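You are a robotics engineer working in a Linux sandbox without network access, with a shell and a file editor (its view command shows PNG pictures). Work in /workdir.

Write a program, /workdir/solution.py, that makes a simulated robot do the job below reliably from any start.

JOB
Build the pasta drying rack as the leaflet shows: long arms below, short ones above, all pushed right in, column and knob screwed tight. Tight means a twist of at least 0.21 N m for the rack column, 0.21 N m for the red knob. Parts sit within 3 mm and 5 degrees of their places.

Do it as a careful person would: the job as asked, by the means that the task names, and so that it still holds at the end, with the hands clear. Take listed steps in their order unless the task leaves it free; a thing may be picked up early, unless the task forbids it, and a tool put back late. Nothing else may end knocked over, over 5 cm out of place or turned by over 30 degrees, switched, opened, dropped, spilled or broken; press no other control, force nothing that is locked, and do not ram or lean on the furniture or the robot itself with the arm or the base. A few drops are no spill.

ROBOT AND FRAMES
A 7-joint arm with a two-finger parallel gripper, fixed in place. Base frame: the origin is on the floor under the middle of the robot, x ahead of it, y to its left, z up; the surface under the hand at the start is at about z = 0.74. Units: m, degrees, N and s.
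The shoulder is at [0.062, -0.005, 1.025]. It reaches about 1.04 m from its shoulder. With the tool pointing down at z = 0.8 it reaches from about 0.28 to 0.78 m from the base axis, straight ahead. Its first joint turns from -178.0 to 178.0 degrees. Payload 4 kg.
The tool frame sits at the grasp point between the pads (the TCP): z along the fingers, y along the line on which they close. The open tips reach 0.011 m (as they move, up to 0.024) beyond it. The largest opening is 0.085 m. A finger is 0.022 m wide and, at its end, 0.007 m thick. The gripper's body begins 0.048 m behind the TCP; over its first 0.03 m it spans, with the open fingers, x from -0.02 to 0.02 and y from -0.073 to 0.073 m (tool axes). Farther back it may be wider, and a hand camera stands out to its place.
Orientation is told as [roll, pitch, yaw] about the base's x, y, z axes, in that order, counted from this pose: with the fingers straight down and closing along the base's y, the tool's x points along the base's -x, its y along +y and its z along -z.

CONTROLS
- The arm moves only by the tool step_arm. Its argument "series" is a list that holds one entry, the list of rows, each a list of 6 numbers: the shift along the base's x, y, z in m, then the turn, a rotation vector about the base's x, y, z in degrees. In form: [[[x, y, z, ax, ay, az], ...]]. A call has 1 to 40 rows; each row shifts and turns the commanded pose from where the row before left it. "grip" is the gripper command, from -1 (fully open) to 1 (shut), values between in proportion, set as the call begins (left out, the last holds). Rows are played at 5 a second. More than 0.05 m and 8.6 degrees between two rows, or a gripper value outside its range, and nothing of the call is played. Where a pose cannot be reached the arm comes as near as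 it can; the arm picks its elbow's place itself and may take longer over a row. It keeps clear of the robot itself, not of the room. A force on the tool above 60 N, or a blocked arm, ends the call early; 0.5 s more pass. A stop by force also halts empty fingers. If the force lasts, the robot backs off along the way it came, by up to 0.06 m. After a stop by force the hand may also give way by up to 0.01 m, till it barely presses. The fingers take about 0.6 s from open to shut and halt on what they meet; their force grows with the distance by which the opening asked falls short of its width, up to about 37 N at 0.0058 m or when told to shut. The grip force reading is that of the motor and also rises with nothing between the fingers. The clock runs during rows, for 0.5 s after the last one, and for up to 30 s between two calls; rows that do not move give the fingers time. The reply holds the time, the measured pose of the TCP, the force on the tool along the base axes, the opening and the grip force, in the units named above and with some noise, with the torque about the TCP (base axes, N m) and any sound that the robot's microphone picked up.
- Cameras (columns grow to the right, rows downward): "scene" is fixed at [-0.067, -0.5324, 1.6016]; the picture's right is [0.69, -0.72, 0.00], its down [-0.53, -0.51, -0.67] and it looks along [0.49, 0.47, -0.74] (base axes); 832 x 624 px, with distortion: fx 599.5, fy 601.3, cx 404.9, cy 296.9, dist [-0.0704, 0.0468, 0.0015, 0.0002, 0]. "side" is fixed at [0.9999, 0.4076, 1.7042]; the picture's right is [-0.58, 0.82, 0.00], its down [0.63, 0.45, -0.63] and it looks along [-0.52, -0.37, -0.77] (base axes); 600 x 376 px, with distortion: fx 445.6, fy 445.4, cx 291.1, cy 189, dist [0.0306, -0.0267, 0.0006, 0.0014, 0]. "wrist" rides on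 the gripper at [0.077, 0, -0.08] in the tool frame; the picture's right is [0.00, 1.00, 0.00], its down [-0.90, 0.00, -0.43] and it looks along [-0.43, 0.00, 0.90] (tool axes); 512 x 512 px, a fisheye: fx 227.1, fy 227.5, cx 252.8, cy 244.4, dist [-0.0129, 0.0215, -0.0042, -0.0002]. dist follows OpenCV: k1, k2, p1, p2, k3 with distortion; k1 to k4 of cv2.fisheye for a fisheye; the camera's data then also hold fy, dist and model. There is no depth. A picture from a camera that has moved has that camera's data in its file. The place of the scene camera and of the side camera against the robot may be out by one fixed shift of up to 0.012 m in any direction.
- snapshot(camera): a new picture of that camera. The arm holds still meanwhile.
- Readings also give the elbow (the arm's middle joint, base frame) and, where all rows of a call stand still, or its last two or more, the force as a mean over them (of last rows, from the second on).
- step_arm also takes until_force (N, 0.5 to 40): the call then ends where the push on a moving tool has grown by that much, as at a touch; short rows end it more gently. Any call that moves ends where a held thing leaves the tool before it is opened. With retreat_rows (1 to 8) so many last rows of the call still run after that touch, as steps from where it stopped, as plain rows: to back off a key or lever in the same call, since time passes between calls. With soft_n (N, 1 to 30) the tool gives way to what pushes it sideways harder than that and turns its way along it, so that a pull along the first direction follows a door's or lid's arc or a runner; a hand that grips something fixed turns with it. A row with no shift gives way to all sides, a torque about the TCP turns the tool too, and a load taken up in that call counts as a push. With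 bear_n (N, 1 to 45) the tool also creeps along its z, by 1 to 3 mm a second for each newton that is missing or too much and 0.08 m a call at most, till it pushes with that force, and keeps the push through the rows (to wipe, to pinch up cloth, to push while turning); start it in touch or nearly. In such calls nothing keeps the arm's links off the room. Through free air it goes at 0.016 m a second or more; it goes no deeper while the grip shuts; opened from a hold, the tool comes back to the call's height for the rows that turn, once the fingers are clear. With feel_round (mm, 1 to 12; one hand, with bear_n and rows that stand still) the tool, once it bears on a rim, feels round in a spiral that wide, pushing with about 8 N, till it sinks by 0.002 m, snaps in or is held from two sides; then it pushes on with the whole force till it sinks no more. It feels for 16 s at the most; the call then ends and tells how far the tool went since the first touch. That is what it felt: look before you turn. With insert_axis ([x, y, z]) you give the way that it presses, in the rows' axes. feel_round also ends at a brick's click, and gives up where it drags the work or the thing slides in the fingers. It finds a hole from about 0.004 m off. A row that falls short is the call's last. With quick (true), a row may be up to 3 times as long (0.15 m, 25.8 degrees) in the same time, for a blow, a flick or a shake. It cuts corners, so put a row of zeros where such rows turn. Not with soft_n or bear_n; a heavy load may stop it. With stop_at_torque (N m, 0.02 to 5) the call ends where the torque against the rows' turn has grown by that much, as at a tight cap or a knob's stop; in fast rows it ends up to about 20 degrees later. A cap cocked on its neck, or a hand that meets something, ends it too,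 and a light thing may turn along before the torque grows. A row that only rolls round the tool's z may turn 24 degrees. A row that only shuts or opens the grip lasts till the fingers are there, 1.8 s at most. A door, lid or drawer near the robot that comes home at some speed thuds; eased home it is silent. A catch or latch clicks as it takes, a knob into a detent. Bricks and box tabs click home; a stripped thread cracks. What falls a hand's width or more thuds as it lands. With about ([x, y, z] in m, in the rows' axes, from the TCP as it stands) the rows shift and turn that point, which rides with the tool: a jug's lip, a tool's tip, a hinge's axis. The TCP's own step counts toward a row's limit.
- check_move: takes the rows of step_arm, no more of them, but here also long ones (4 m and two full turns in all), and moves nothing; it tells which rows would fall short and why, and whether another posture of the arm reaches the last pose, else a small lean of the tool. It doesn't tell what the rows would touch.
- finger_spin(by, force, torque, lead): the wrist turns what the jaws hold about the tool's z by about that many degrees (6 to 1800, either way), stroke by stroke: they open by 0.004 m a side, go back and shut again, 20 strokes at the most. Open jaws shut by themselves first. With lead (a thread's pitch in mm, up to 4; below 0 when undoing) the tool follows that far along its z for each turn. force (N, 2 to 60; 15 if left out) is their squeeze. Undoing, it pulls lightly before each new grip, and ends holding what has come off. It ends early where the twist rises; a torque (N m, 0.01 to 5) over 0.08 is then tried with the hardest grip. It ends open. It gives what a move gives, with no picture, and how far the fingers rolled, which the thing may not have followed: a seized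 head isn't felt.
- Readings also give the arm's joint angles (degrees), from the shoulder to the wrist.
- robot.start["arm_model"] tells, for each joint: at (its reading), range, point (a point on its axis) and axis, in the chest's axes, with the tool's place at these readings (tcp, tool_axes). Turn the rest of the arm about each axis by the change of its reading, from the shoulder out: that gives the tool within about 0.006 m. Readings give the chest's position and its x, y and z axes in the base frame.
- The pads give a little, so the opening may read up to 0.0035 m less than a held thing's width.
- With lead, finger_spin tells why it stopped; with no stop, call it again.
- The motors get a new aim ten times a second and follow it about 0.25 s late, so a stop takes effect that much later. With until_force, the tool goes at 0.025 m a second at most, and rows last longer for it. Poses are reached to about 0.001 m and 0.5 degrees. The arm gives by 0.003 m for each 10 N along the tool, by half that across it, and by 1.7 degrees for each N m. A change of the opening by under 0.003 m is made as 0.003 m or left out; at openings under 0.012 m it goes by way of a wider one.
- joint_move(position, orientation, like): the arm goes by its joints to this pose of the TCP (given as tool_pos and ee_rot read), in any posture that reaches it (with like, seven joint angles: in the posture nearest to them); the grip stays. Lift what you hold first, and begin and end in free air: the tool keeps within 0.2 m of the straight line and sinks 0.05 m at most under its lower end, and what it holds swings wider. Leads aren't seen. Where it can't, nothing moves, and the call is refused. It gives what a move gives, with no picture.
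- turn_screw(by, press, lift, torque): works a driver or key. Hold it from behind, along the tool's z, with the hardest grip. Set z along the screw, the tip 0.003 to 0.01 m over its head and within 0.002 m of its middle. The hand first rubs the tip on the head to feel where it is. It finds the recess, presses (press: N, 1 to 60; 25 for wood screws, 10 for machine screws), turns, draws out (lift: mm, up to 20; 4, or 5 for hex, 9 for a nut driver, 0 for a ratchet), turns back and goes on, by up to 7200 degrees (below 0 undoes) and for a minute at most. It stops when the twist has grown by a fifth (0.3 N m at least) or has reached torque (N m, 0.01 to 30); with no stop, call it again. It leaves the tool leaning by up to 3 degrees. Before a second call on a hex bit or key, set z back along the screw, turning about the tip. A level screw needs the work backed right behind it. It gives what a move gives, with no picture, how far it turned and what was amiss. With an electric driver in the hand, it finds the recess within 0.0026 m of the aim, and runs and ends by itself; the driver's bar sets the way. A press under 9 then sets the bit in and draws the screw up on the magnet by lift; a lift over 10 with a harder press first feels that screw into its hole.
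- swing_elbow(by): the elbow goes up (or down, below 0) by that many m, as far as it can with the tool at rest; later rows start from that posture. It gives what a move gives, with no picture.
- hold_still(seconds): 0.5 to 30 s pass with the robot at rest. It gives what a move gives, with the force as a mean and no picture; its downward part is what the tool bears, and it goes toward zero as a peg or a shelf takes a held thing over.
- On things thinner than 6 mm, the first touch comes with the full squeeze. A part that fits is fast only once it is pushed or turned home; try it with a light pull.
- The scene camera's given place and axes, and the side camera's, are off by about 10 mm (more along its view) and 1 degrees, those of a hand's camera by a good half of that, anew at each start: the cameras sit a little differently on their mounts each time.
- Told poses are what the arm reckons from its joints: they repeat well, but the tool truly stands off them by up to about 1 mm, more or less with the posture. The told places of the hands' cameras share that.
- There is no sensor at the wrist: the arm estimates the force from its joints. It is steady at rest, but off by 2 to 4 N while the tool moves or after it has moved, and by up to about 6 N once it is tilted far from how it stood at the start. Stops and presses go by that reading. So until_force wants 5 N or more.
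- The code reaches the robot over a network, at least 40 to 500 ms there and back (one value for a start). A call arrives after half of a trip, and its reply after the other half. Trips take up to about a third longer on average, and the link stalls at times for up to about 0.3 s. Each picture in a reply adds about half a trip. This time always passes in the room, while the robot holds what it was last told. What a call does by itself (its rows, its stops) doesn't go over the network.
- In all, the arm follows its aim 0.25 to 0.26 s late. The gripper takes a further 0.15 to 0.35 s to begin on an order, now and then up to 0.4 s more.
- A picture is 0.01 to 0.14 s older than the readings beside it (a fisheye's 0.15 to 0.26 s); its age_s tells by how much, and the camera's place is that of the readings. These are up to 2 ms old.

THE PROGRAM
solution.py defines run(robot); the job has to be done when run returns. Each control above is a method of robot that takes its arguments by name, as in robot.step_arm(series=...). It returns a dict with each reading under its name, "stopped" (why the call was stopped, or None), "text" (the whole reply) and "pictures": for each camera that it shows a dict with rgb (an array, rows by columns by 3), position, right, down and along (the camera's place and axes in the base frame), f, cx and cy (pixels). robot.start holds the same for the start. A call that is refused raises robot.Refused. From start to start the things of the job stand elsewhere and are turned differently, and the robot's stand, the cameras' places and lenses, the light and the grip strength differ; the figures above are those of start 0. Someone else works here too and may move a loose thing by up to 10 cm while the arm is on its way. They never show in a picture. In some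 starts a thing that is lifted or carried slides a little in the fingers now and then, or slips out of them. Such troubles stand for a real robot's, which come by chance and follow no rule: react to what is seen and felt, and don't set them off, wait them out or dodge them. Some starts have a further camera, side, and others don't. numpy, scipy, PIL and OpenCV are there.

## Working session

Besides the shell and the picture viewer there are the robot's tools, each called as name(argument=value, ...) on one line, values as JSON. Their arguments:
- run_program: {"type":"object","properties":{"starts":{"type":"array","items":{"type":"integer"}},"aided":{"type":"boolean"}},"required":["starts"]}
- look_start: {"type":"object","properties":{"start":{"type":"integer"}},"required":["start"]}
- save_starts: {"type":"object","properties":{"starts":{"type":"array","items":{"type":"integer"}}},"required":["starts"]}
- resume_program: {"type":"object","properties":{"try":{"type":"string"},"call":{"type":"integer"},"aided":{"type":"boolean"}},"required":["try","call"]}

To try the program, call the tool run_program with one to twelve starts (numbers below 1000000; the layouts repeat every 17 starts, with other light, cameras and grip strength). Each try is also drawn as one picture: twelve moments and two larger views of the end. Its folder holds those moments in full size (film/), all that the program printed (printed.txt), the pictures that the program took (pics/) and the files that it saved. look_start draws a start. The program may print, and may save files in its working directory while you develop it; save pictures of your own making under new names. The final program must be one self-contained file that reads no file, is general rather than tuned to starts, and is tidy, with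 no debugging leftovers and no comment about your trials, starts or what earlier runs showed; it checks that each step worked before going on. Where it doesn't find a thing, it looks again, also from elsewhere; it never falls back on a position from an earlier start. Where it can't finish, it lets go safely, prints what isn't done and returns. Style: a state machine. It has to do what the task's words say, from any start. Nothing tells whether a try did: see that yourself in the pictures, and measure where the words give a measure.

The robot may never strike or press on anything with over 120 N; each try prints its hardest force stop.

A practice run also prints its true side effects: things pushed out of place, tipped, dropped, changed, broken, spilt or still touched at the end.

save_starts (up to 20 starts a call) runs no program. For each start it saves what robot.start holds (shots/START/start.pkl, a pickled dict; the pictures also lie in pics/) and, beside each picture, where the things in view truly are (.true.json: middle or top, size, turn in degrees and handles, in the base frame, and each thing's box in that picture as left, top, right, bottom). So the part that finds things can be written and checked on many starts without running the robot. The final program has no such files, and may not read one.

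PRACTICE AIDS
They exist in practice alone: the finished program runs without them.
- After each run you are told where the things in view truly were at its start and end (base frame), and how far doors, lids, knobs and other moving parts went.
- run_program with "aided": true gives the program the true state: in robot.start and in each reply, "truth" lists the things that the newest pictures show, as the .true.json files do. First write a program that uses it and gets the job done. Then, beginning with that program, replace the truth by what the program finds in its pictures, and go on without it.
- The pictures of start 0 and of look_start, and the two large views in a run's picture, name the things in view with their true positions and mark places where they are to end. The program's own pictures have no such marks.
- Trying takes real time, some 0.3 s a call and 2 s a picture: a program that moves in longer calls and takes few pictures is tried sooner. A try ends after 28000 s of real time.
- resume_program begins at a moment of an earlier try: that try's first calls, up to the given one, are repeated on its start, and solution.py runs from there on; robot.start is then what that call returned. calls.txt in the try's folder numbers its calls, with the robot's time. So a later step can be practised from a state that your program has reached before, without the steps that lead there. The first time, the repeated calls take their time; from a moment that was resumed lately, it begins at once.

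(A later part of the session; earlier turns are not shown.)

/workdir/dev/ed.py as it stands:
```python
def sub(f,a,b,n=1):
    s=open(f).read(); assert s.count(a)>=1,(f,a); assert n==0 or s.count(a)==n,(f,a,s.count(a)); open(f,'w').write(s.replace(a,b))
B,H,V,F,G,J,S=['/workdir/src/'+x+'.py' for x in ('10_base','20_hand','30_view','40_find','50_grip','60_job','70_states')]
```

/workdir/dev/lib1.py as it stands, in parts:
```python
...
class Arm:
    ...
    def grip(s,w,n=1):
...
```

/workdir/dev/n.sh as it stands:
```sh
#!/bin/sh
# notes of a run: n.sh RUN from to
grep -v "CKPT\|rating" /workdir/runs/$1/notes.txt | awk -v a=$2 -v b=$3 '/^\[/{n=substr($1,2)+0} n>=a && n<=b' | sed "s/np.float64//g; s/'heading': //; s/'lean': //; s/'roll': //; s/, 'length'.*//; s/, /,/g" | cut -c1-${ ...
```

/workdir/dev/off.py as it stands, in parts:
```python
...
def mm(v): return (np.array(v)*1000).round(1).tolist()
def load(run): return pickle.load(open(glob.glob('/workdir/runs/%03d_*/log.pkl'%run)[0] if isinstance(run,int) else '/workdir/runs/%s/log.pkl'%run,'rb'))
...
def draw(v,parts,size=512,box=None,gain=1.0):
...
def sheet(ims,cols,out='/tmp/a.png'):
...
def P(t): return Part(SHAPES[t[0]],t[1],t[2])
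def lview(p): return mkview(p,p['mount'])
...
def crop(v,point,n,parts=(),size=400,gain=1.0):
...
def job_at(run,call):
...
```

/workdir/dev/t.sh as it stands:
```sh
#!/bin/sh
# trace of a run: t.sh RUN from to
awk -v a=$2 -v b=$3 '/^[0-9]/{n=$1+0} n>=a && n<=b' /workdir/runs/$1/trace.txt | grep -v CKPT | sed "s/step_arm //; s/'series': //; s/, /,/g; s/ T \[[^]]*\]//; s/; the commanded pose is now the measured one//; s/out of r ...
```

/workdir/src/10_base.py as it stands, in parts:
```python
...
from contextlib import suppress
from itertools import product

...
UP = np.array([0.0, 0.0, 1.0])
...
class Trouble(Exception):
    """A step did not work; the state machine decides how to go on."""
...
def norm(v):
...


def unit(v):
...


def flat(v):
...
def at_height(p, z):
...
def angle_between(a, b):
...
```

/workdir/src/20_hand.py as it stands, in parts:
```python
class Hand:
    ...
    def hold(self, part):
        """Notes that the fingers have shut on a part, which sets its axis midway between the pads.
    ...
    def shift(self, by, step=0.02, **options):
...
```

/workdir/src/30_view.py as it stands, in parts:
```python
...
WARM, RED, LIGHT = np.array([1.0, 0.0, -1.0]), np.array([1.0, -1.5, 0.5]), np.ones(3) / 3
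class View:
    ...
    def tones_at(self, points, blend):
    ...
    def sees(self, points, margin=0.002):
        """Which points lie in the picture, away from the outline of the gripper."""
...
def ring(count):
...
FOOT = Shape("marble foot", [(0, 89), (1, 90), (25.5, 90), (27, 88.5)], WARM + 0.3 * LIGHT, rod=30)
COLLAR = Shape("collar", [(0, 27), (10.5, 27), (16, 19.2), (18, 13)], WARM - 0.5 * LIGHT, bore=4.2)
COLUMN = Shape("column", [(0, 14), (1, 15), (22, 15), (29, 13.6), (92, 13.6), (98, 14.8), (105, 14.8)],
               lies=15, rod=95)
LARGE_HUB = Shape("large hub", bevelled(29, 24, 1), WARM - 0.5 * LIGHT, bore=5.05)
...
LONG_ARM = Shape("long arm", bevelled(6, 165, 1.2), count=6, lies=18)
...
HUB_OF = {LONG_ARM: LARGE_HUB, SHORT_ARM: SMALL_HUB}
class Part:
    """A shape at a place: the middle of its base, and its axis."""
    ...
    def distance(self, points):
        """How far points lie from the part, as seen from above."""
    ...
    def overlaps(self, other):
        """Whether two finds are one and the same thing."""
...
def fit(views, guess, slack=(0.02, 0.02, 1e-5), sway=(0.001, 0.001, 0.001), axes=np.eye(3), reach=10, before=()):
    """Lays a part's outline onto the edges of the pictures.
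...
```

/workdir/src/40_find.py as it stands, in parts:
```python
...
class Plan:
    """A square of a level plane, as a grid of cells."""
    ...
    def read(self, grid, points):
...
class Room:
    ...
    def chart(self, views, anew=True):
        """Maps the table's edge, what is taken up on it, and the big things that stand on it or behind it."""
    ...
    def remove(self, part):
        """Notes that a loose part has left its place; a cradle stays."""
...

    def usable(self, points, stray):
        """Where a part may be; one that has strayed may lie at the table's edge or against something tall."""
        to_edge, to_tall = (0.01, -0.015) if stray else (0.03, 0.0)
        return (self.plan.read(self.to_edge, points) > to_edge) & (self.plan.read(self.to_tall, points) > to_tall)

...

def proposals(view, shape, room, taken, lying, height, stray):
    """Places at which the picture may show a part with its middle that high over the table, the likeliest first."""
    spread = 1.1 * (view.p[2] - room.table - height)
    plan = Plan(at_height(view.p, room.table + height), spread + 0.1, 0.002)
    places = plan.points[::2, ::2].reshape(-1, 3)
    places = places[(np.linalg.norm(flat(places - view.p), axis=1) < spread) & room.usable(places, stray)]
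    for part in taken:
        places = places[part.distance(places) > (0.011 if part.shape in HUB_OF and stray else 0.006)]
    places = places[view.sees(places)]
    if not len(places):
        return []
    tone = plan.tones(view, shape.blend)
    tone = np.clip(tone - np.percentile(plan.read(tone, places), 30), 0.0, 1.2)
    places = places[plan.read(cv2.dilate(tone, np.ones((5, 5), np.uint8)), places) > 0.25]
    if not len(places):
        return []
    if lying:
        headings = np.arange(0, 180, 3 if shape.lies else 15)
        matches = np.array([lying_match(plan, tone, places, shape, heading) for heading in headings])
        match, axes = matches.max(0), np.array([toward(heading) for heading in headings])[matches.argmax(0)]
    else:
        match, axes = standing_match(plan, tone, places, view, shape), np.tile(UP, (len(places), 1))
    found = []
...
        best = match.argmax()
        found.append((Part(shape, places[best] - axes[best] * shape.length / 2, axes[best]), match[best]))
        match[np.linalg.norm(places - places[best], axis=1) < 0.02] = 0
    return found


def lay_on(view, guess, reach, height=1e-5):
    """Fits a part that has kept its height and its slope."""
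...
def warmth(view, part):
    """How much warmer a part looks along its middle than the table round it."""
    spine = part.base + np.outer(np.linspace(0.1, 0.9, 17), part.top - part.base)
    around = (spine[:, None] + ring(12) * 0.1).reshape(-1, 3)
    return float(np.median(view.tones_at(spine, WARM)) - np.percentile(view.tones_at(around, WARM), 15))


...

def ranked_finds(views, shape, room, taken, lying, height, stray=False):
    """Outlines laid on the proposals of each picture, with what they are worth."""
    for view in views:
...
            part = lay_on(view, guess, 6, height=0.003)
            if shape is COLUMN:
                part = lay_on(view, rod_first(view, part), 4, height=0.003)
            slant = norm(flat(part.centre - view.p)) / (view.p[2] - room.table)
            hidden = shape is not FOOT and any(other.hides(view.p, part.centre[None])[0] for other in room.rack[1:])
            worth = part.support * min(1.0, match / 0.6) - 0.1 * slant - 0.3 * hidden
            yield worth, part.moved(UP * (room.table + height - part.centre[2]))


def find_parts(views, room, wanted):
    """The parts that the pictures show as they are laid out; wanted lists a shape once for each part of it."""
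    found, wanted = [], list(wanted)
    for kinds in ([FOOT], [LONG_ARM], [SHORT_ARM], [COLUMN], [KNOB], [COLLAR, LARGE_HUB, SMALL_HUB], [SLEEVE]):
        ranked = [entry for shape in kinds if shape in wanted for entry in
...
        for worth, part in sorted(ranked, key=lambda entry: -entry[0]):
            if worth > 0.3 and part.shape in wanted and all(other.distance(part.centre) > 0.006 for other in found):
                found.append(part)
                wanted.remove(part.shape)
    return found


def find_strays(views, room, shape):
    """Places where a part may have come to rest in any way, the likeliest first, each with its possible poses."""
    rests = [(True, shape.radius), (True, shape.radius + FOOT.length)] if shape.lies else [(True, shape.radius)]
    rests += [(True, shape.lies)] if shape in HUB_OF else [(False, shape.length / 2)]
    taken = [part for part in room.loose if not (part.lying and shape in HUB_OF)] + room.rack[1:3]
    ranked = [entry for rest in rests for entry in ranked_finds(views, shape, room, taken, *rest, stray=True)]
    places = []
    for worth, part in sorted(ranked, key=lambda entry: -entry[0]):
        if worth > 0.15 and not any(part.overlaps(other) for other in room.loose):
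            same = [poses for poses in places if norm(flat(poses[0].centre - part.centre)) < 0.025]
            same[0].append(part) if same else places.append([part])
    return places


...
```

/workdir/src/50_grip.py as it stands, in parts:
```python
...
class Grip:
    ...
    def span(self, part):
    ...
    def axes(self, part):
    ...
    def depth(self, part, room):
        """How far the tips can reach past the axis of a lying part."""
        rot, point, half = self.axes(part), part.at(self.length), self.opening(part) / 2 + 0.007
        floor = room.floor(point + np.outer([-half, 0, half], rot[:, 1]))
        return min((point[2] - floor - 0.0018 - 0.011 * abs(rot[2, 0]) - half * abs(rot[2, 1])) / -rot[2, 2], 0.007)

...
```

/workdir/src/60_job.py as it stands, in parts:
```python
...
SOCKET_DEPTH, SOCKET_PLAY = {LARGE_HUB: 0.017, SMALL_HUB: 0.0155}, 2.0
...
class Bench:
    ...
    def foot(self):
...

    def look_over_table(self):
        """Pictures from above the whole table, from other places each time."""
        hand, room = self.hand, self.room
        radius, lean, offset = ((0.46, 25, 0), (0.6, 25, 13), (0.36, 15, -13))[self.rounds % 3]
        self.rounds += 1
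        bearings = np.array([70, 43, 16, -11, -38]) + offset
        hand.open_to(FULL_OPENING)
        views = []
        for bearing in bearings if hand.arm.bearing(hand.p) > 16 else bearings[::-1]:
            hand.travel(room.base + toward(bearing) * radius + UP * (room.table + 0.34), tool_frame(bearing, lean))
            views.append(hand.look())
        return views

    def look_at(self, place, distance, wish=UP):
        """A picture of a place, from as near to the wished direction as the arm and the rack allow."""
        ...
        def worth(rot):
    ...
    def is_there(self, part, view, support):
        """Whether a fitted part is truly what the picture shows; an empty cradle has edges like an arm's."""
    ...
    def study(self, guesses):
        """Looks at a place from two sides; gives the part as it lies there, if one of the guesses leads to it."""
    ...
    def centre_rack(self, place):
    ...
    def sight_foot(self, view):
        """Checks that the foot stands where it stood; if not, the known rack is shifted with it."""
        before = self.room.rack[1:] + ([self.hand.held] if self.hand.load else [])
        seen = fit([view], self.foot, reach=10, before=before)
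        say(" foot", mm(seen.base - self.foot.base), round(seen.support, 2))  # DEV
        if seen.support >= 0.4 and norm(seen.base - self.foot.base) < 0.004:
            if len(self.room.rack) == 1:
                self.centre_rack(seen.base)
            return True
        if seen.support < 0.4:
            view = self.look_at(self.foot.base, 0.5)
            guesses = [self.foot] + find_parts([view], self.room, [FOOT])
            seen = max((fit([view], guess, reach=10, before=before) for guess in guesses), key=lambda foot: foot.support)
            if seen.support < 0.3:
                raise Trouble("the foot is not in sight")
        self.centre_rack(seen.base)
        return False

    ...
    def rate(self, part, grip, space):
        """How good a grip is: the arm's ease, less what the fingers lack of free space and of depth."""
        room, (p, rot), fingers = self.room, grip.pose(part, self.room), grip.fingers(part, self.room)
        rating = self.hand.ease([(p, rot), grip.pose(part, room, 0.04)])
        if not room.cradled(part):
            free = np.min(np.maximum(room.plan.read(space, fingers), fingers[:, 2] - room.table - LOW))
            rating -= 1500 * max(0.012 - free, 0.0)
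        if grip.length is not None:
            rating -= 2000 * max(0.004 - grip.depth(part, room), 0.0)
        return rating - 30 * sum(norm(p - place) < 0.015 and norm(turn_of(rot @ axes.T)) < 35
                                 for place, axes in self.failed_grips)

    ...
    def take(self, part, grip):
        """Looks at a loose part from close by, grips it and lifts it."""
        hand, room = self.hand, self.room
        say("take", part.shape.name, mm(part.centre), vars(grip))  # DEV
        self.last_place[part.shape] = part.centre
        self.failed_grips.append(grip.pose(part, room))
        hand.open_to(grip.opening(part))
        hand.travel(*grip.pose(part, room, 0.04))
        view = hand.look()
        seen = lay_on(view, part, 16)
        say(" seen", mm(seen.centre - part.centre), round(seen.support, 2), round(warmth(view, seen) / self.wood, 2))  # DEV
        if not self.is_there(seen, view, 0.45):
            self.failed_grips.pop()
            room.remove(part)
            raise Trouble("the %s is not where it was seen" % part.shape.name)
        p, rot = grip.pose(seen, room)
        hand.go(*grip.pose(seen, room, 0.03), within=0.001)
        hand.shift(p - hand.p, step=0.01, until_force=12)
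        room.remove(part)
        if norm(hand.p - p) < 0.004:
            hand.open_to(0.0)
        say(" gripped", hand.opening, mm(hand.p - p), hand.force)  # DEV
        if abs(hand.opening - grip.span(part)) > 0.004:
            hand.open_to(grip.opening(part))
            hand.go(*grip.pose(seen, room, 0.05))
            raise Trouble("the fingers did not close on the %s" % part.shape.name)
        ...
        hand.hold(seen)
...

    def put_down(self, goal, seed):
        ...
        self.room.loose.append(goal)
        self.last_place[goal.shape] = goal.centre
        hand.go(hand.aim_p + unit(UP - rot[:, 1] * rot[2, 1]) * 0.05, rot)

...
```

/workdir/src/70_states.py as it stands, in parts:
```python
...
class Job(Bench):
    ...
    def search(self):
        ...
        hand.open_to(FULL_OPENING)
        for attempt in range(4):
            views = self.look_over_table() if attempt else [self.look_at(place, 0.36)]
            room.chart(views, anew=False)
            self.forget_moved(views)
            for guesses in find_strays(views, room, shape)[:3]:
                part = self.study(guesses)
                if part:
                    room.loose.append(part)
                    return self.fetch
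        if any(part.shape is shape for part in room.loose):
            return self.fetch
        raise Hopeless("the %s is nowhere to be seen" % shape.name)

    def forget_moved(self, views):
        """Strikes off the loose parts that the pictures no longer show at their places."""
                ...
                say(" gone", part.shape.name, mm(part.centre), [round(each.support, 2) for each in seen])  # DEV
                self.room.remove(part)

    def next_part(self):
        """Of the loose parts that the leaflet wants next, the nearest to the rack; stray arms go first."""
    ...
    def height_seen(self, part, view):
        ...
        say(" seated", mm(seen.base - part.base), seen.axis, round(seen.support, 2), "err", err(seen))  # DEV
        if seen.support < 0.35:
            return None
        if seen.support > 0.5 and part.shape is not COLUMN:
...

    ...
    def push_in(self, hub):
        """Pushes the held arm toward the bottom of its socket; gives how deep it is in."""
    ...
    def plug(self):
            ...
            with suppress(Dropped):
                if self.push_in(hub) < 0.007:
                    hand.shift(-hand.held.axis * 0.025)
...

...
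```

```bash
cd /workdir; ls runs | tail -1; sh dev/n.sh $(ls runs | tail -1) 0 900 170
```

```text
031_start8
[24] mount [-0.5,1.0,7.5] [ 0.29 -0.21 -0.71] table [424.9,246.7,740.8] [0.95,0.92,0.96,0.94,0.95]
[24] found 17 wood 1.787522141262889
[24] take collar [325.9,189.2,749.8] {270,10,0.0
[27]  seen [0.5,-0.2,0.0] 0.97 0.9
[30]  gripped 0.0536 [0.5,0.1,0.5] [ 1.1  -0.98  0.18]
[32] INJECT drop at [0.2919,0.3505,0.8347] [0.0,10.4,115.3]
[34] TROUBLE the collar slipped out of the fingers
[42]  study collar [548.2,409.5,755.5] [-0.555  0.78   0.288] 0.28 1.49 err ([-259.2,-51.5,20.5],0)
[47]  study collar [504.1,613.8,768.9] [-0.664  0.746  0.044] 0.33 0.41 err ([-215.1,-255.8,7.1],0)
[52]  study collar [479.5,645.5,754.5] [ 0.581 -0.814 -0.004] 0.24 0.57 err ([-190.5,-287.5,21.5],0)
[68]  study collar [287.9,358.0,776.6] [0.014 0.006 1.   ] 0.82 0.71 err ([1.1,0.0,-0.6],0)
[68] take collar [287.9,358.0,776.6] {140,30,0.0
[71]  seen [0.2,-0.2,0.0] 0.95 0.29
[74]  gripped 0.052 [0.3,0.4,0.6] [ 2.25 -0.37  0.5 ]
[77]  foot [1.3,1.7,-0.0] 0.63
[77]  in hand [0.5,-0.6,-0.4] [0.6,-0.6,-0.3] 0.4 0.67 0.67 err ([-0.4,0.1,-0.6],1) ([0.2,0.5,-1.2],1)
[82]  lowered [-0.4,0.1,27.1] [-0.2  -2.19  4.3 ]
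[85]  seated [-0.5,-0.5,0.4] [0.002 0.003 1.   ] 0.79 err ([1.2,0.7,-1.2],0)
[85] take column [829.8,95.0,755.8] {180,32,0
[89]  seen [-0.7,-2.2,-0.0] 0.83 1.24
[92]  gripped 0.0283 [0.1,-0.3,0.3] [ 1.8  -0.93  2.33]
[94] INJECT drop at [0.6699,0.2622,0.933] [10.7,13.4,-129.6]
[96] TROUBLE the column slipped out of the fingers
[99]  gone short arm [544.2,171.7,758.8] [0.32]
[99]  gone short arm [586.7,63.8,758.8] [0.67]
[99]  gone short arm [572.9,100.9,758.8] [0.71]
[103]  study column [662.3,227.7,755.9] [-0.8   -0.599  0.005] 0.88 1.08 err ([0.7,-0.3,-0.2],89)
[103] take column [662.3,227.7,755.9] {180,32,12
[106]  seen [-0.0,-0.7,-0.0] 0.96 1.3
[109]  gripped 0.0283 [0.3,-0.2,-0.1] [ 2.44 -1.9   0.65]
[112]  foot [-3.9,-1.9,-0.0] 0.57
[114]  foot [0.8,-0.4,-0.0] 0.59
[114]  in hand [0.0,-0.9,0.9] [0.4,-0.8,0.3] 0.4 0.86 0.86 err ([0.1,0.3,-0.7],1) ([0.3,1.0,-0.2],1)
[117]  lowered [0.5,0.1,56.0] [ 2.5 -2.6  1.4]
[118]  felt [-0.5,3.1,54.5] [ 2.42 -1.8   7.69]
[119]  lowered [-0.3,3.0,54.4] [ 2.7 -1.4  1.4]
[120]  felt [1.2,3.2,53.5] [ 1.67 -1.64  7.51]
[121]  lowered [1.3,3.0,53.5] [ 1.6 -1.3  1.4]
[122]  felt [1.9,3.0,52.9] [ 2.05 -1.7   7.73]
[123]  lowered [2.7,2.9,52.8] [ 2.9 -1.   0.2]
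[124]  felt [7.8,0.8,45.3] [ 1.87 -1.73  7.01]
[127]  seated [2.3,1.0,-0.8] [-0.004 -0.     1.   ] 0.65 err ([2.2,1.6,-0.0],0)
[134]  spin {'mean force': [1.5,-1.04,-1.39],'fingers rolled': 910.0,'strokes': 6} None 's rolled: 910.0\nstrokes: 6'
[135]  spin {'mean force': [0.65,-1.5,-0.32],'fingers rolled': 740.0,'strokes': 5} None 's rolled: 740.0\nstrokes: 5'
[136]  spin {'mean force': [1.55,-2.41,0.51],'fingers rolled': 222.0,'strokes': 3} None 's rolled: 222.0\nstrokes: 3'
[141]  foot [4.7,2.1,-0.0] 0.49
[143]  foot [-0.9,-0.9,-0.0] 0.5
[143]  seated [2.5,1.0,-0.9] [-0.005  0.003  1.   ] 0.86 err ([2.2,1.4,0.1],0)
[155]  twist [0.37,0.46,0.33,0.35,0.44,0.17,0.12,-0.2] -0.03 0.23
[167]  twist [0.46,0.4,0.03,0.28,0.4,0.32,0.56,0.17] 0.0 0.29
[168] take large hub [424.3,247.4,752.8] {160,40,0.0
[172]  seen [1.3,-0.7,0.0] 0.96 0.33
[175]  gripped 0.0576 [0.4,-0.3,0.1] [ 1.07 -0.97  1.92]
[177] INJECT drop at [0.4068,0.2916,0.9221] [-0.3,38.4,-32.1]
[179] TROUBLE the large hub slipped out of the fingers
[182]  gone short arm [558.5,135.3,758.8] [0.78]
[187]  study large hub [583.8,349.7,770.0] [-0.376  0.927 -0.005] 0.82 0.83 err ([1.2,0.3,-1.0],90)
[187] take large hub [583.8,349.7,770.0] {0,45,0
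[191]  seen [0.8,-0.6,-0.0] 0.94 0.99
[194]  gripped 0.058 [-0.4,-0.3,-0.6] [ 1.94 -0.46  1.13]
[199]  foot [-0.4,-1.5,-0.0] 0.66
[199]  in hand [0.1,-0.0,-0.1] [0.2,-0.0,-0.1] 0.2 0.93 0.94 err ([1.6,0.5,-0.4],1) ([1.8,0.5,-0.4],1)
[202]  lowered [-0.9,-0.1,149.9] [ 1.01 -1.4   3.57]
[205]  seated [0.5,-1.3,-1.1] [-0.004  0.004  1.   ] 0.73 err ([-0.9,1.8,0.3],0)
[205] take long arm [137.3,539.1,758.8] {180,20,0
[209]  seen [0.9,0.4,-0.0] 0.81 1.01
[212]  gripped 0.012 [-0.5,-0.4,-0.2] [ 0.61 -0.2   0.61]
[214] INJECT drop at [0.315,0.5156,0.8245] [-1.8,26.8,-10.3]
[216] TROUBLE the long arm slipped out of the fingers
[225]  study long arm [289.2,519.1,746.0] [-0.986  0.164  0.002] 0.82 0.95 err ([-1.6,-1.1,0.0],0,-0.1)
[225] take long arm [289.2,519.1,746.0] {0,0,10
[229]  seen [0.8,-0.8,0.0] 0.92 1.1
[232]  gripped 0.0112 [0.1,-0.3,0.4] [-0.45 -1.17  0.95]
[234] TROUBLE the long arm slipped out of the fingers
[242]  study long arm [509.5,174.0,754.0] [ 0.143  0.96  -0.239] 0.59 1.04 err ([115.4,195.7,15.0],-17,9.7)
[242] take long arm [509.5,174.0,754.0] {0,10,10
[245]  seen [-0.1,0.3,0.0] 0.6 0.89
[248]  gripped 0.012 [0.7,0.6,1.8] [ 1.33 -0.63  2.96]
[252]  foot [-2.4,2.1,-0.0] 0.79
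[252]  far 20.5 0.99 -1.5
[254]  in hand [0.0,-0.7,-1.9] [-0.5,-0.9,1.1] 1.1 0.47 0.47 err ([56.7,24.8,-136.3],-17,-159.9) ([59.6,23.9,-136.6],-17,-158.8)
[254]  hub [-1.9,1.1,0.0] [-0.3  0.2] 0.95 az err -1.0 err ([0.9,0.8,-0.8],0)
[257]  in 22.7 -1.7 False
[258]  swung 38.8 None
[259]  in 22.4 -1.7 False
[263]  arm out by 0.8 droop -0.2 turn -2.0 0.05 err ([-58.7,-91.9,-133.8],-17,-158.8)
[265]  arm out by 1.0 droop -0.3 turn 2.3 0.05 err ([-58.7,-91.9,-133.8],-17,-158.8)
[287]  study long arm [112.9,689.0,757.8] [0.986 0.166 0.   ] 0.91 0.99 err ([1.3,0.8,0.2],0,0.1)
[291]  study long arm [119.0,651.6,758.4] [0.986 0.166 0.007] 0.89 1.09 err ([2.0,0.1,-0.4],0,-0.9)
[295]  study long arm [125.0,614.0,758.6] [ 0.986  0.165 -0.003] 0.87 1.03 err ([2.1,0.7,-0.6],0,-0.4)
[312]  study long arm [125.5,614.4,757.9] [0.986 0.166 0.   ] 0.91 1.0 err ([1.6,0.4,0.1],0,0.1)
[316]  study long arm [106.7,726.7,758.4] [ 0.986  0.166 -0.007] 0.93 1.18 err ([1.3,0.1,-0.4],0,0.1)
[321]  study long arm [118.9,651.3,758.4] [0.986 0.166 0.001] 0.89 0.99 err ([2.2,0.3,-0.4],0,-0.5)
[332] take long arm [131.0,576.7,758.8] {0,20,0
[335]  seen [0.1,-0.1,-0.0] 0.93 1.05
[339]  gripped 0.012 [0.3,-0.2,0.4] [1.48 0.04 1.  ]
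[343]  foot [1.4,-0.1,-0.0] 0.52
[343]  far 21.3 1.06 -0.7
[345]  in hand [1.3,0.5,-5.2] [-7.4,0.2,14.2] 7.4 0.37 0.78 err ([-1.2,0.6,-8.1],-8,-20.4) ([0.5,1.0,-2.9],-8,-4.5)
[345] TROUBLE the long arm has slid in the fingers
[349] take long arm [131.2,576.5,758.8] {0,20,0
[352]  seen [-3.0,-0.4,-0.0] 0.9 1.04
[356]  gripped 0.012 [0.0,-0.3,-0.5] [ 1.38 -0.47  1.62]
[360]  foot [2.0,-0.3,-0.0] 0.51
[360]  far 20.5 1.04 -1.5
[362]  in hand [-0.1,0.4,1.0] [0.4,0.4,-0.3] 0.5 0.91 0.91 err ([2.0,0.4,-1.3],-1,-3.5) ([1.8,0.8,-1.0],-1,-3.8)
[362]  hub [-0.2,0.2,-0.1] [-0.4  0.8] 0.67 az err -0.5 err ([1.1,0.5,-0.6],0)
[365]  in 16.7 -0.2 True
[366]  swung 38.4 None
[367]  in 17.1 0.2 True
[371]  arm out by -0.2 droop -7.3 turn 0.4 0.91 err ([-1.2,-0.5,-5.8],-4,-11.8)
[371] take long arm [124.7,614.1,758.8] {0,20,0
[374]  seen [0.3,-0.2,-0.0] 0.84 0.99
[377]  gripped 0.012 [0.2,0.4,0.1] [ 1.37 -1.98  0.87]
[380]  foot [1.9,-0.1,-0.0] 0.5
[380]  far 0.0 1.03 -1.0
[382]  in hand [-0.2,0.2,1.2] [0.3,0.4,-0.4] 0.6 0.88 0.88 err ([1.6,0.6,-1.2],0,-1.9) ([1.4,0.9,-0.8],0,-2.4)
[382]  hub [0.2,0.1,-0.1] [-1.6 -0.1] 0.71 az err -0.5 err ([0.9,0.4,-0.7],2)
[385]  in 16.9 0.2 True
[386]  swung 59.4 None
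[387]  in 17.3 0.4 True
[391]  arm out by -0.1 droop -7.8 turn 0.5 0.89 err ([-0.6,0.8,-5.8],-4,-11.8)
[391] take long arm [118.5,651.4,758.8] {0,20,0
[394]  seen [0.3,0.2,-0.0] 0.91 1.11
[397]  gripped 0.012 [-0.0,-0.2,0.4] [ 1.19 -1.49  1.17]
[400]  foot [1.7,-0.3,-0.0] 0.48
[400]  far 1.1 1.17 0.1
[402]  in hand [-0.2,0.4,1.4] [0.5,0.6,-0.4] 0.7 0.88 0.88 err ([1.5,0.8,-1.1],0,-1.3) ([1.2,1.4,-0.7],0,-1.8)
[402]  hub [-0.1,-0.2,-0.1] [-1.6 -0.6] 0.7 az err -0.4 err ([1.0,0.6,0.3],2)
[405]  in 17.5 -0.8 True
[406]  swung 59.2 None
[407]  in 18.0 -0.1 True
[411]  arm out by 0.0 droop -5.9 turn 0.5 0.91 err ([-0.7,0.2,-4.8],-3,-8.8)
[411] take long arm [111.6,688.5,758.8] {0,20,0
[414]  seen [1.1,0.5,-0.0] 0.87 1.11
[417]  gripped 0.012 [-0.2,0.1,0.5] [ 1.85 -1.4   0.35]
[421]  foot [1.9,-0.3,-0.0] 0.5
[421]  far 0.0 1.07 0.0
[423]  in hand [-0.3,0.4,1.2] [0.1,0.6,-0.0] 0.5 0.91 0.92 err ([1.6,0.6,-1.1],0,-1.5) ([1.4,1.1,-0.5],0,-1.6)
[423]  hub [0.0,0.1,-0.0] [-1.  -0.9] 0.67 az err 0.0 err ([1.0,0.6,-0.8],2)
[429]  in 16.4 -0.2 True
[430]  swung 59.8 None
[431]  in 17.0 0.8 True
[435]  arm out by 0.0 droop -4.6 turn 0.2 0.87 err ([-1.0,-0.5,-3.8],-2,-6.8)
[435] take long arm [105.3,727.3,758.8] {0,20,12
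[438]  seen [1.1,-1.0,-0.0] 0.9 1.18
[441]  gripped 0.012 [0.3,0.4,-0.3] [ 1.39 -1.14  1.01]
[445]  foot [1.8,-0.4,-0.0] 0.49
[445]  far -0.4 1.19 -0.4
[447]  in hand [-0.4,0.5,1.9] [0.3,-0.2,-0.3] 0.8 0.89 0.9 err ([1.8,0.8,-1.8],0,-2.6) ([1.6,0.9,-1.0],0,-2.9)
[447]  hub [0.3,-0.1,-0.0] [-0.3 -0.4] 0.63 az err -0.4 err ([0.7,0.6,-0.7],2)
[450]  in 16.2 0.3 True
[451]  swung 60.2 None
[452]  in 16.3 0.4 True
[456]  arm out by -0.0 droop -3.5 turn 0.7 0.87 err ([-1.1,1.2,-1.8],-1,-3.8)
[463]  study long arm [78.4,598.0,750.9] [-0.168  0.986  0.003] 0.46 0.44 err ([-139.2,-188.9,149.1],-2,145.8)
[467]  study long arm [69.4,651.3,750.2] [-0.169  0.986 -0.001] 0.45 0.46 err ([-194.1,-188.5,149.8],-2,146.8)
[471]  study long arm [175.6,614.7,751.3] [-0.167  0.986 -0.002] 0.54 0.6 err ([-140.1,-90.4,148.7],-2,145.8)
[488]  study long arm [175.9,614.5,751.6] [-0.17   0.986 -0.002] 0.51 0.53 err ([-140.1,-89.7,148.4],-2,145.6)
[492]  study long arm [167.2,668.7,748.8] [-0.157  0.987 -0.026] 0.44 0.49 err ([-197.3,-91.5,151.2],-2,150.3)
[496]  study long arm [170.5,646.1,751.4] [-0.169  0.986  0.002] 0.48 0.46 err ([-171.5,-89.8,148.6],-2,145.4)
[513]  study long arm [175.9,613.5,750.9] [-0.166  0.986  0.004] 0.47 0.58 err ([-137.8,-90.4,149.1],-2,145.8)
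[517]  study long arm [69.3,650.7,750.6] [-0.169  0.986  0.001] 0.45 0.51 err ([-193.0,-188.9,149.4],-2,146.3)
[521]  study long arm [167.5,668.1,749.3] [-0.158  0.987 -0.031] 0.46 0.41 err ([-197.5,-91.2,150.7],-2,150.2)
[537]  study long arm [175.8,613.9,751.4] [-0.169  0.986 -0.001] 0.47 0.45 err ([-139.2,-90.0,148.6],-2,145.7)
[541]  study long arm [69.3,650.9,750.7] [-0.168  0.986  0.002] 0.45 0.46 err ([-193.1,-188.9,149.3],-2,146.1)
[545]  study long arm [78.4,598.3,752.0] [-0.168  0.986 -0.001] 0.52 0.48 err ([-140.1,-188.7,148.0],-2,145.1)
[545] TROUBLE the long arm is nowhere to be seen
```

```bash
cd /workdir && sh dev/t.sh 031_start8 226 236 300; cat > /tmp/x3.py <<'E'
exec(open('/workdir/dev/off.py').read())
log=load('031_start8')
ims=[]
for c in (229,237,242,245,459,477):
    p=[q for q in log if q['call']>=c][0]; v=lview(p); im=draw(v,[],512); print(p['call'],p['where'][-2:]); ims.append(im)
sheet(ims,3)
E
python3 /tmp/x3.py
```

```text
226 {(1,[0,0,0,0,0,0.0]),'grip': 0.48235294117647065} -> t 714.1 [0.2584,0.501,0.8852] [8.2,-20.2,-121.5] F [1.1,-1.4,0.4] op 0.0223 0.1 q [65,57,-15,50,15,96,-17] 
227 {(17,[79.6,21.2,-76.3,16.8,28.2,106.1])} -> t 718.4 [0.3382,0.5219,0.8088] [-10,0.3,-9.5] F [-0.1,-0.4,0.7] op 0.0223 0.1 q [49,64,-38,56,35,80,89] 
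228 swing_elbow {'by': 0.3} -> t 720.4 [0.338,0.5222,0.8089] [-10,0.3,-9.6] F [0.3,0.5,0.6] op 0.0223 0.1 q [58,59,-13,56,14,76,100] OOR: row 1
229   pic 49
#  seen [0.8,-0.8,0.0] 0.92 1.1
230 {(3,[0.5,-2.5,-9.7,-0,-0.2,0.1])} -> t 722.5 [0.3383,0.5193,0.7994] [-10,-0.2,-9.6] F [1.3,-0.3,-0.8] op 0.0223 0.1 q [58,59,-13,58,15,74,99] 
231 {(6,[-0.7,-4.7,-29.7,0,0,0.0]),'until_force': 12} -> t 725.0 [0.3376,0.5143,0.7696] [-10,-0.2,-9.6] F [-0.2,-1,0.6] op 0.0223 0.0 q [58,61,-13,60,15,70,99] 
232 {(1,[0,0,0,0,0,0.0]),'grip': 1.0} -> t 726.5 [0.3377,0.5143,0.7701] [-10,-0.3,-9.6] F [-0.6,-1.4,1.3] op 0.0112 38.2 q [58,61,-13,60,15,70,99] 
#  gripped 0.0112 [0.1,-0.3,0.4] [-0.45 -1.17  0.95]
233 {(4,[0,0,40,-0,-0,0.0])} -> t 728.2 [0.3374,0.5147,0.8094] [-10,-0.3,-9.6] F [0.1,-0.9,-0.6] op 0.0112 38.4 q [58,58,-14,59,15,74,99] 
234 {(25,[64.2,-274.1,52.2,25.6,30.1,-46.6])} -> t 733.7 [0.4203,0.2262,0.8623] [-0.2,41.9,-49.6] F [1.1,-2.7,0.7] op 0.0 27.8 q [-8,47,-26,94,-20,64,129] stopped in row 23: the held thing left the tool
# TROUBLE the long arm slipped out of the fingers
235 {(1,[0,0,0,0,0,0.0]),'grip': -1.0} -> t 735.6 [0.4203,0.2262,0.8623] [-0.1,42,-49.5] F [1.1,-2.5,0.6] op 0.0852 0.1 q [-8,47,-26,94,-20,64,129] 
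236 {(9,[39,12.9,158.6,-22.1,-35.3,29.3])} -> t 738.4 [0.4594,0.2392,1.0219] [0,-0.1,-20.2] F [1.8,-0.6,0.2] op 0.0852 0.1 q [15,25,-24,82,10,76,120] 
229 ['fetch', 'take']
238 ['search', 'look_at']
242 ['study', 'look_at']
245 ['fetch', 'take']
459 ['search', 'look_at']
478 ['search', 'look_over_table']
```

View /tmp/a.png

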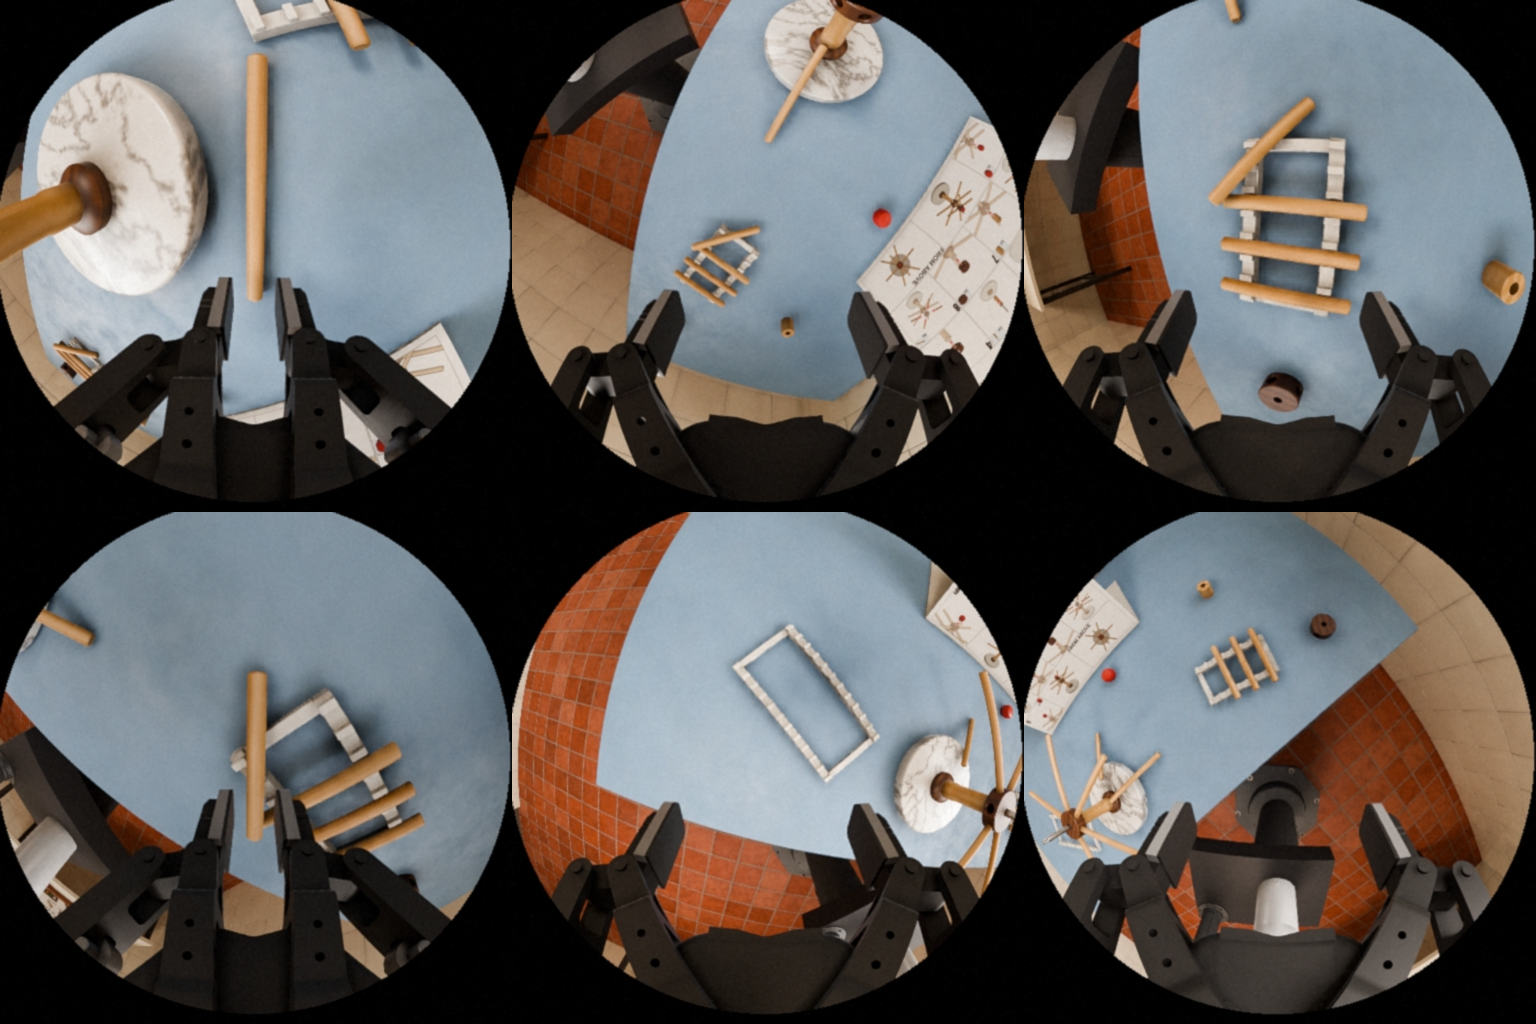

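```bash
cd /workdir && python3 - <<'E'
exec(open('/workdir/dev/ed.py').read())
sub(F,'''    def usable(self, points, stray):
        """Where a part may be; one that has strayed may lie at the table's edge or against something tall."""
        to_edge, to_tall = (0.01, -0.015) if stray else (0.03, 0.0)
        return (self.plan.read(self.to_edge, points) > to_edge) & (self.plan.read(self.to_tall, points) > to_tall)''','''    def vacant(self, points, to_edge, to_tall, parts, to_parts):
        """Which points keep these distances from the table's edge, from the tall things and from the parts."""
        return np.all([self.plan.read(self.to_edge, points) > to_edge, self.plan.read(self.to_tall, points) > to_tall,
                       *(part.distance(points) > to_parts for part in parts)], axis=0)''')
sub(F,'''def proposals(view, shape, room, taken, lying, height, stray):
    """Places at which the picture may show a part with its middle that high over the table, the likeliest first."""
    spread = 1.1 * (view.p[2] - room.table - height)
    plan = Plan(at_height(view.p, room.table + height), spread + 0.1, 0.002)
    places = plan.points[::2, ::2].reshape(-1, 3)
    places = places[(np.linalg.norm(flat(places - view.p), axis=1) < spread) & room.usable(places, stray)]
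    for part in taken:
        places = places[part.distance(places) > (0.011 if part.shape in HUB_OF and stray else 0.006)]
    places = places[view.sees(places)]
''','''def proposals(view, shape, lying, level, allowed):
    """Allowed places at which the picture may show a part with its middle at that level, the likeliest first."""
    spread = 1.1 * (view.p[2] - level)
    plan = Plan(at_height(view.p, level), spread + 0.1, 0.002)
    places = plan.points[::2, ::2].reshape(-1, 3)
    places = places[(np.linalg.norm(flat(places - view.p), axis=1) < spread) & allowed(places)]
    places = places[view.sees(places)]
''')
sub(F,'''    found = []
    while len(found) < shape.count + (8 if stray else 3) and match.max() > 0.25:
        best = match.argmax()
        found.append((Part(shape, places[best] - axes[best] * shape.length / 2, axes[best]), match[best]))
        match[np.linalg.norm(places - places[best], axis=1) < 0.02] = 0
    return found
''','''    while match.max() > 0.25:
        best = match.argmax()
        yield Part(shape, places[best] - axes[best] * shape.length / 2, axes[best]), match[best]
        match[np.linalg.norm(places - places[best], axis=1) < 0.02] = 0
''')
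sub(F,'''    if not len(places):
        return []
''','''    if not len(places):
        return
''',2)
sub(F,'''    """How much warmer a part looks along its middle than the table round it."""
    spine = part.base + np.outer(np.linspace(0.1, 0.9, 17), part.top - part.base)
    around = (spine[:, None] + ring(12) * 0.1).reshape(-1, 3)
    return float(np.median(view.tones_at(spine, WARM)) - np.percentile(view.tones_at(around, WARM), 15))
''','''    """How much warmer a part looks than the table round it, along nearly all of its middle that is in sight."""
    spine = part.base + np.outer(np.linspace(0.05, 0.95, 25), part.top - part.base)
    around, spine = (spine[:, None] + ring(12) * 0.1).reshape(-1, 3), spine[view.sees(spine)]
    if not len(spine):
        return 0.0
    return float(np.percentile(view.tones_at(spine, WARM), 12) - np.percentile(view.tones_at(around, WARM), 15))
''')
sub(F,'''def ranked_finds(views, shape, room, taken, lying, height, stray=False):
    """Outlines laid on the proposals of each picture, with what they are worth."""
    for view in views:
        for guess, match in proposals(view, shape, room, taken, lying, height, stray):
            part = lay_on(view, guess, 6, height=0.003)
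''','''def ranked_finds(views, room, shape, lying, height, allowed, count, warm=None):
    """Outlines laid on that many proposals of each picture, with what they are worth."""
    for view in views:
        for guess, match in islice(proposals(view, shape, lying, room.table + height, allowed), count):
            part = lay_on(view, guess, 6, height=0.003)
            if warm and warmth(view, part) < warm:
                continue
''')
sub(B,'from itertools import product','from itertools import islice, product')
sub(F,'''                  ranked_finds(views, shape, room, found, bool(shape.lies), shape.lies or shape.length / 2)]''','''                  ranked_finds(views, room, shape, bool(shape.lies), shape.lies or shape.length / 2,
                               lambda places: room.vacant(places, 0.03, 0.0, found, 0.006), shape.count + 3)]''')
s=open(F).read(); a=s.index('def find_strays'); b=s.index('    places = []\n    for worth, part in sorted(ranked')
s=s[:a]+'''def find_strays(views, room, shape, wood):
    """Places where a part may have come to rest in any way, the likeliest first, each with its possible poses."""
    taken = [part for part in room.loose if not (part.lying and shape in HUB_OF)] + room.rack[1:3]

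    def on_table(places):
        return room.vacant(places, 0.01, -0.015, taken, 0.008)

    def on_foot(places):
        return on_table(places) & (room.rack[0].distance(places) < shape.length / 3)
    rests = [(True, shape.radius)] + ([] if shape.lies else [(False, shape.length / 2)])
    rests = [(*rest, on_table) for rest in rests] + [(lying, height + FOOT.length, on_foot) for lying, height in rests]
    rests += [(True, shape.lies, on_table)] if shape in HUB_OF else []
    ranked = [entry for rest in rests
              for entry in ranked_finds(views, room, shape, *rest, shape.count + 8, shape.lies and 0.6 * wood)]
'''+s[b:]
s=s.replace("if worth > 0.15 and not any(part.overlaps(other) for other in room.loose):","if worth > 0.1 and not any(part.overlaps(other) for other in room.loose):")
open(F,'w').write(s)

sub(S,'''        for attempt in range(4):
            views = self.look_over_table() if attempt else [self.look_at(place, 0.36)]
            room.chart(views, anew=False)
            self.forget_moved(views)
            for guesses in find_strays(views, room, shape)[:3]:
                part = self.study(guesses)
                if part:
                    room.loose.append(part)
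                    return self.fetch
        if any(part.shape is shape for part in room.loose):
            return self.fetch
''','''        studied = []
        for attempt in range(4):
            views = self.look_over_table() if attempt else [self.look_at(place, 0.36)]
            room.chart(views, anew=False)
            self.forget_moved(views)
            fresh = [guesses for guesses in find_strays(views, room, shape, self.wood)
                     if sum(norm(flat(guesses[0].centre - seen)) < 0.015 for seen in studied) <= attempt // 3]
            for guesses in fresh[:3]:
                part = self.study(guesses)
                if part:
                    room.loose.append(part)
                    return self.fetch
                studied.append(guesses[0].centre)
            if attempt and self.next_part():
                return self.fetch
''')
sub(J,'''        self.last_place[part.shape] = part.centre
        self.failed_grips.append''','''        self.failed_grips.append''')
sub(J,'''            self.failed_grips.pop()
            room.remove(part)
            raise Trouble("the %s is not where it was seen" % part.shape.name)
''','''            self.failed_grips.pop()
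            raise Trouble("the %s is not where it was seen" % part.shape.name)
''')
sub(J,'''        if not self.is_there(seen, view, 0.45):
''','''        if not self.is_there(seen, view, 0.45):
            self.strike_off(part)
''')
sub(J,'''        hand.shift(p - hand.p, step=0.01, until_force=12)
        room.remove(part)
''','''        hand.shift(p - hand.p, step=0.01, until_force=12)
''')
sub(J,'''        if abs(hand.opening - grip.span(part)) > 0.004:
''','''        if abs(hand.opening - grip.span(part)) > 0.004:
            self.strike_off(part)
''')
sub(J,'''        self.failed_grips.pop()
        hand.hold(seen)
''','''        self.failed_grips.pop()
        room.remove(part)
        hand.hold(seen)
''')
sub(J,'''        self.last_place[goal.shape] = goal.centre
''','')
sub(J,'''    def look_over_table(self):''','''    def strike_off(self, part):
        """Notes that it is no longer known where a part is; the search for it will begin at its last place."""
        self.room.remove(part)
        self.last_place[part.shape] = part.centre

    def look_over_table(self):''')
sub(S,'''                self.room.remove(part)

''','''                self.strike_off(part)

''')
sub(J,'''        if seen.support < 0.35:
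            raise Slid''','''        if seen.support < (0.55 if was.shape in HUB_OF else 0.35):
            raise Slid''')
sub(S,'''                if self.push_in(hub) < 0.007:''','''                if not 0.007 < self.push_in(hub) < SOCKET_DEPTH[hub.shape] + 0.0045:''')
sub(J,'''        if seen.support >= 0.4 and norm(seen.base - self.foot.base) < 0.004:
            if len(self.room.rack) == 1:
                self.centre_rack(seen.base)
            return True
        if seen.support < 0.4:
            view = self.look_at(self.foot.base, 0.5)
            guesses = [self.foot] + find_parts([view], self.room, [FOOT])
            seen = max((fit([view], guess, reach=10, before=before) for guess in guesses), key=lambda foot: foot.support)
            if seen.support < 0.3:
                raise Trouble("the foot is not in sight")
''','''        if seen.support >= 0.4 and norm(np.cross(seen.base - self.foot.base, unit(view.p - seen.base))) < 0.0035:
            if len(self.room.rack) == 1:
                self.centre_rack(seen.base)
            return True
        if seen.support < 0.4 or angle_between(view.p - seen.base, UP) > 50:
            view = self.look_at(self.foot.base, 0.5)
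            guesses = [self.foot] + find_parts([view], self.room, [FOOT])
            seen = max((fit([view], guess, before=before) for guess in guesses), key=lambda foot: foot.support)
            if seen.support < 0.3:
                raise Trouble("the foot is not in sight")
''')
sub(G,'floor - 0.0018 -','floor - 0.001 -')
sub(J,'rating -= 2000 * max(0.004','rating -= 4000 * max(0.004')
E
cat > /tmp/x4.py <<'E'
exec(open('/workdir/dev/off.py').read())
import time
log=load('031_start8')
def pics(a,b): return [p for p in log if a<=p['call']<=b and 'study' not in p['where'] and 'search' in p['where']]
for ck,shape,groups in ((34,COLLAR,[(35,38)]),(96,COLUMN,[(97,99)]),(179,LARGE_HUB,[(180,182)]),(234,LONG_ARM,[(235,238)]),(265,LONG_ARM,[(266,270),(271,283)]),(456,LONG_ARM,[(457,459),(472,484),(497,509),(522,533)])):
  job=job_at('031_start8',ck); room=job.room
  for g in groups:
    t=time.time(); ps=pics(*g); vs=[lview(p) for p in ps]
    if not vs: continue
    print(shape.name,g,len(vs),[(mm(x[0].centre),len(x)) for x in find_strays(vs,room,shape,job.wood*0.95)[:4]],round(time.time()-t,1))
# warmth
for p in log:
    if p['where'][-1]=='take':
        v=lview(p); near=min([P(x) for x in p['loose']],key=lambda q:norm(q.centre-p['tool_pos']))
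        if near.shape.lies: print(p['call'],near.shape.name,round(warmth(v,lay_on(v,near,16))/1.787,2),end='; ')
E
python3 /tmp/x4.py
```

```text
collar (35, 38) 1 [([287.4, 358.2, 776.8], 8), ([492.6, 605.1, 767.8], 1), ([460.6, 645.6, 767.8], 1), ([324.6, 393.5, 794.8], 1)] 2.0
column (97, 99) 1 [([661.8, 227.9, 755.8], 3)] 1.1
large hub (180, 182) 1 [([583.0, 350.0, 769.8], 4), ([541.1, 52.3, 769.8], 2), ([537.7, 397.5, 769.8], 1), ([281.1, 372.3, 796.8], 1)] 2.4
long arm (235, 238) 1 [([298.5, 360.1, 773.8], 1)] 2.3
long arm (266, 270) 1 [] 1.6
long arm (271, 283) 5 [([107.3, 699.7, 746.8], 1), ([114.4, 661.1, 746.8], 1)] 6.3
long arm (457, 459) 1 [] 1.2
long arm (472, 484) 5 [] 6.4
long arm (497, 509) 5 [([459.1, 427.5, 758.8], 1)] 6.7
long arm (522, 533) 5 [([77.0, 596.5, 746.8], 1)] 7.4
89 column 1.16; 106 column 1.27; 209 long arm 0.97; 229 long arm 1.02; 245 long arm 0.02; 335 long arm 1.04; 352 long arm 1.02; 374 long arm 0.91; 394 long arm 1.09; 414 long arm 1.07; 438 long arm 1.16; 
```

```bash
cd /workdir && cat > /tmp/x3.py <<'E'
exec(open('/workdir/dev/off.py').read())
log=load('031_start8')
def pics(a,b): return [p for p in log if a<=p['call']<=b and 'study' not in p['where'] and 'search' in p['where']]
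ims=[]
for p in pics(235,238)+pics(266,283)[:5]+pics(472,484)[:4]:
    v=lview(p); t=[t for t in p['truth'] if t['name']=='long rack arm' and abs(t['centre'][2]-0.769)<0.008]
    print(p['call'],t, mm(v.p))
    ims.append(crop(v,np.array([0.335,0.324,0.769]),200,size=360))
sheet(ims,5)
E
python3 /tmp/x3.py
```

```text
238 [{'name': 'long rack arm', 'centre': [0.334, 0.324, 0.769], 'size': [0.012, 0.012, 0.165], 'yaw': 80.0, 'tilt': 73, 'foot_top_z': [0.738, 0.801]}] [390.5, 263.2, 1094.8]
268 [{'name': 'long rack arm', 'centre': [0.334, 0.324, 0.769], 'size': [0.012, 0.012, 0.165], 'yaw': 80.0, 'tilt': 73, 'foot_top_z': [0.738, 0.801]}] [357.8, 425.5, 1093.9]
271 [{'name': 'long rack arm', 'centre': [0.334, 0.324, 0.769], 'size': [0.012, 0.012, 0.165], 'yaw': 80.0, 'tilt': 73, 'foot_top_z': [0.738, 0.801]}] [283.1, 344.6, 1170.1]
273 [{'name': 'long rack arm', 'centre': [0.334, 0.324, 0.769], 'size': [0.012, 0.012, 0.165], 'yaw': 80.0, 'tilt': 73, 'foot_top_z': [0.738, 0.801]}] [414.9, 205.7, 1170.4]
276 [{'name': 'long rack arm', 'centre': [0.334, 0.324, 0.769], 'size': [0.012, 0.012, 0.165], 'yaw': 80.0, 'tilt': 73, 'foot_top_z': [0.738, 0.801]}] [470.3, 21.6, 1170.0]
279 [{'name': 'long rack arm', 'centre': [0.334, 0.324, 0.769], 'size': [0.012, 0.012, 0.165], 'yaw': 80.0, 'tilt': 73, 'foot_top_z': [0.738, 0.801]}] [436.2, -167.1, 1170.9]
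474 [{'name': 'long rack arm', 'centre': [0.335, 0.324, 0.769], 'size': [0.012, 0.012, 0.165], 'yaw': 79.0, 'tilt': 73, 'foot_top_z': [0.738, 0.801]}] [283.5, 344.6, 1170.1]
476 [{'name': 'long rack arm', 'centre': [0.335, 0.324, 0.769], 'size': [0.012, 0.012, 0.165], 'yaw': 79.0, 'tilt': 73, 'foot_top_z': [0.738, 0.801]}] [416.1, 204.4, 1169.9]
478 [{'name': 'long rack arm', 'centre': [0.335, 0.324, 0.769], 'size': [0.012, 0.012, 0.165], 'yaw': 79.0, 'tilt': 73, 'foot_top_z': [0.738, 0.801]}] [470.3, 20.6, 1170.5]
481 [{'name': 'long rack arm', 'centre': [0.335, 0.324, 0.769], 'size': [0.012, 0.012, 0.165], 'yaw': 79.0, 'tilt': 73, 'foot_top_z': [0.738, 0.801]}] [435.6, -167.6, 1170.5]
```

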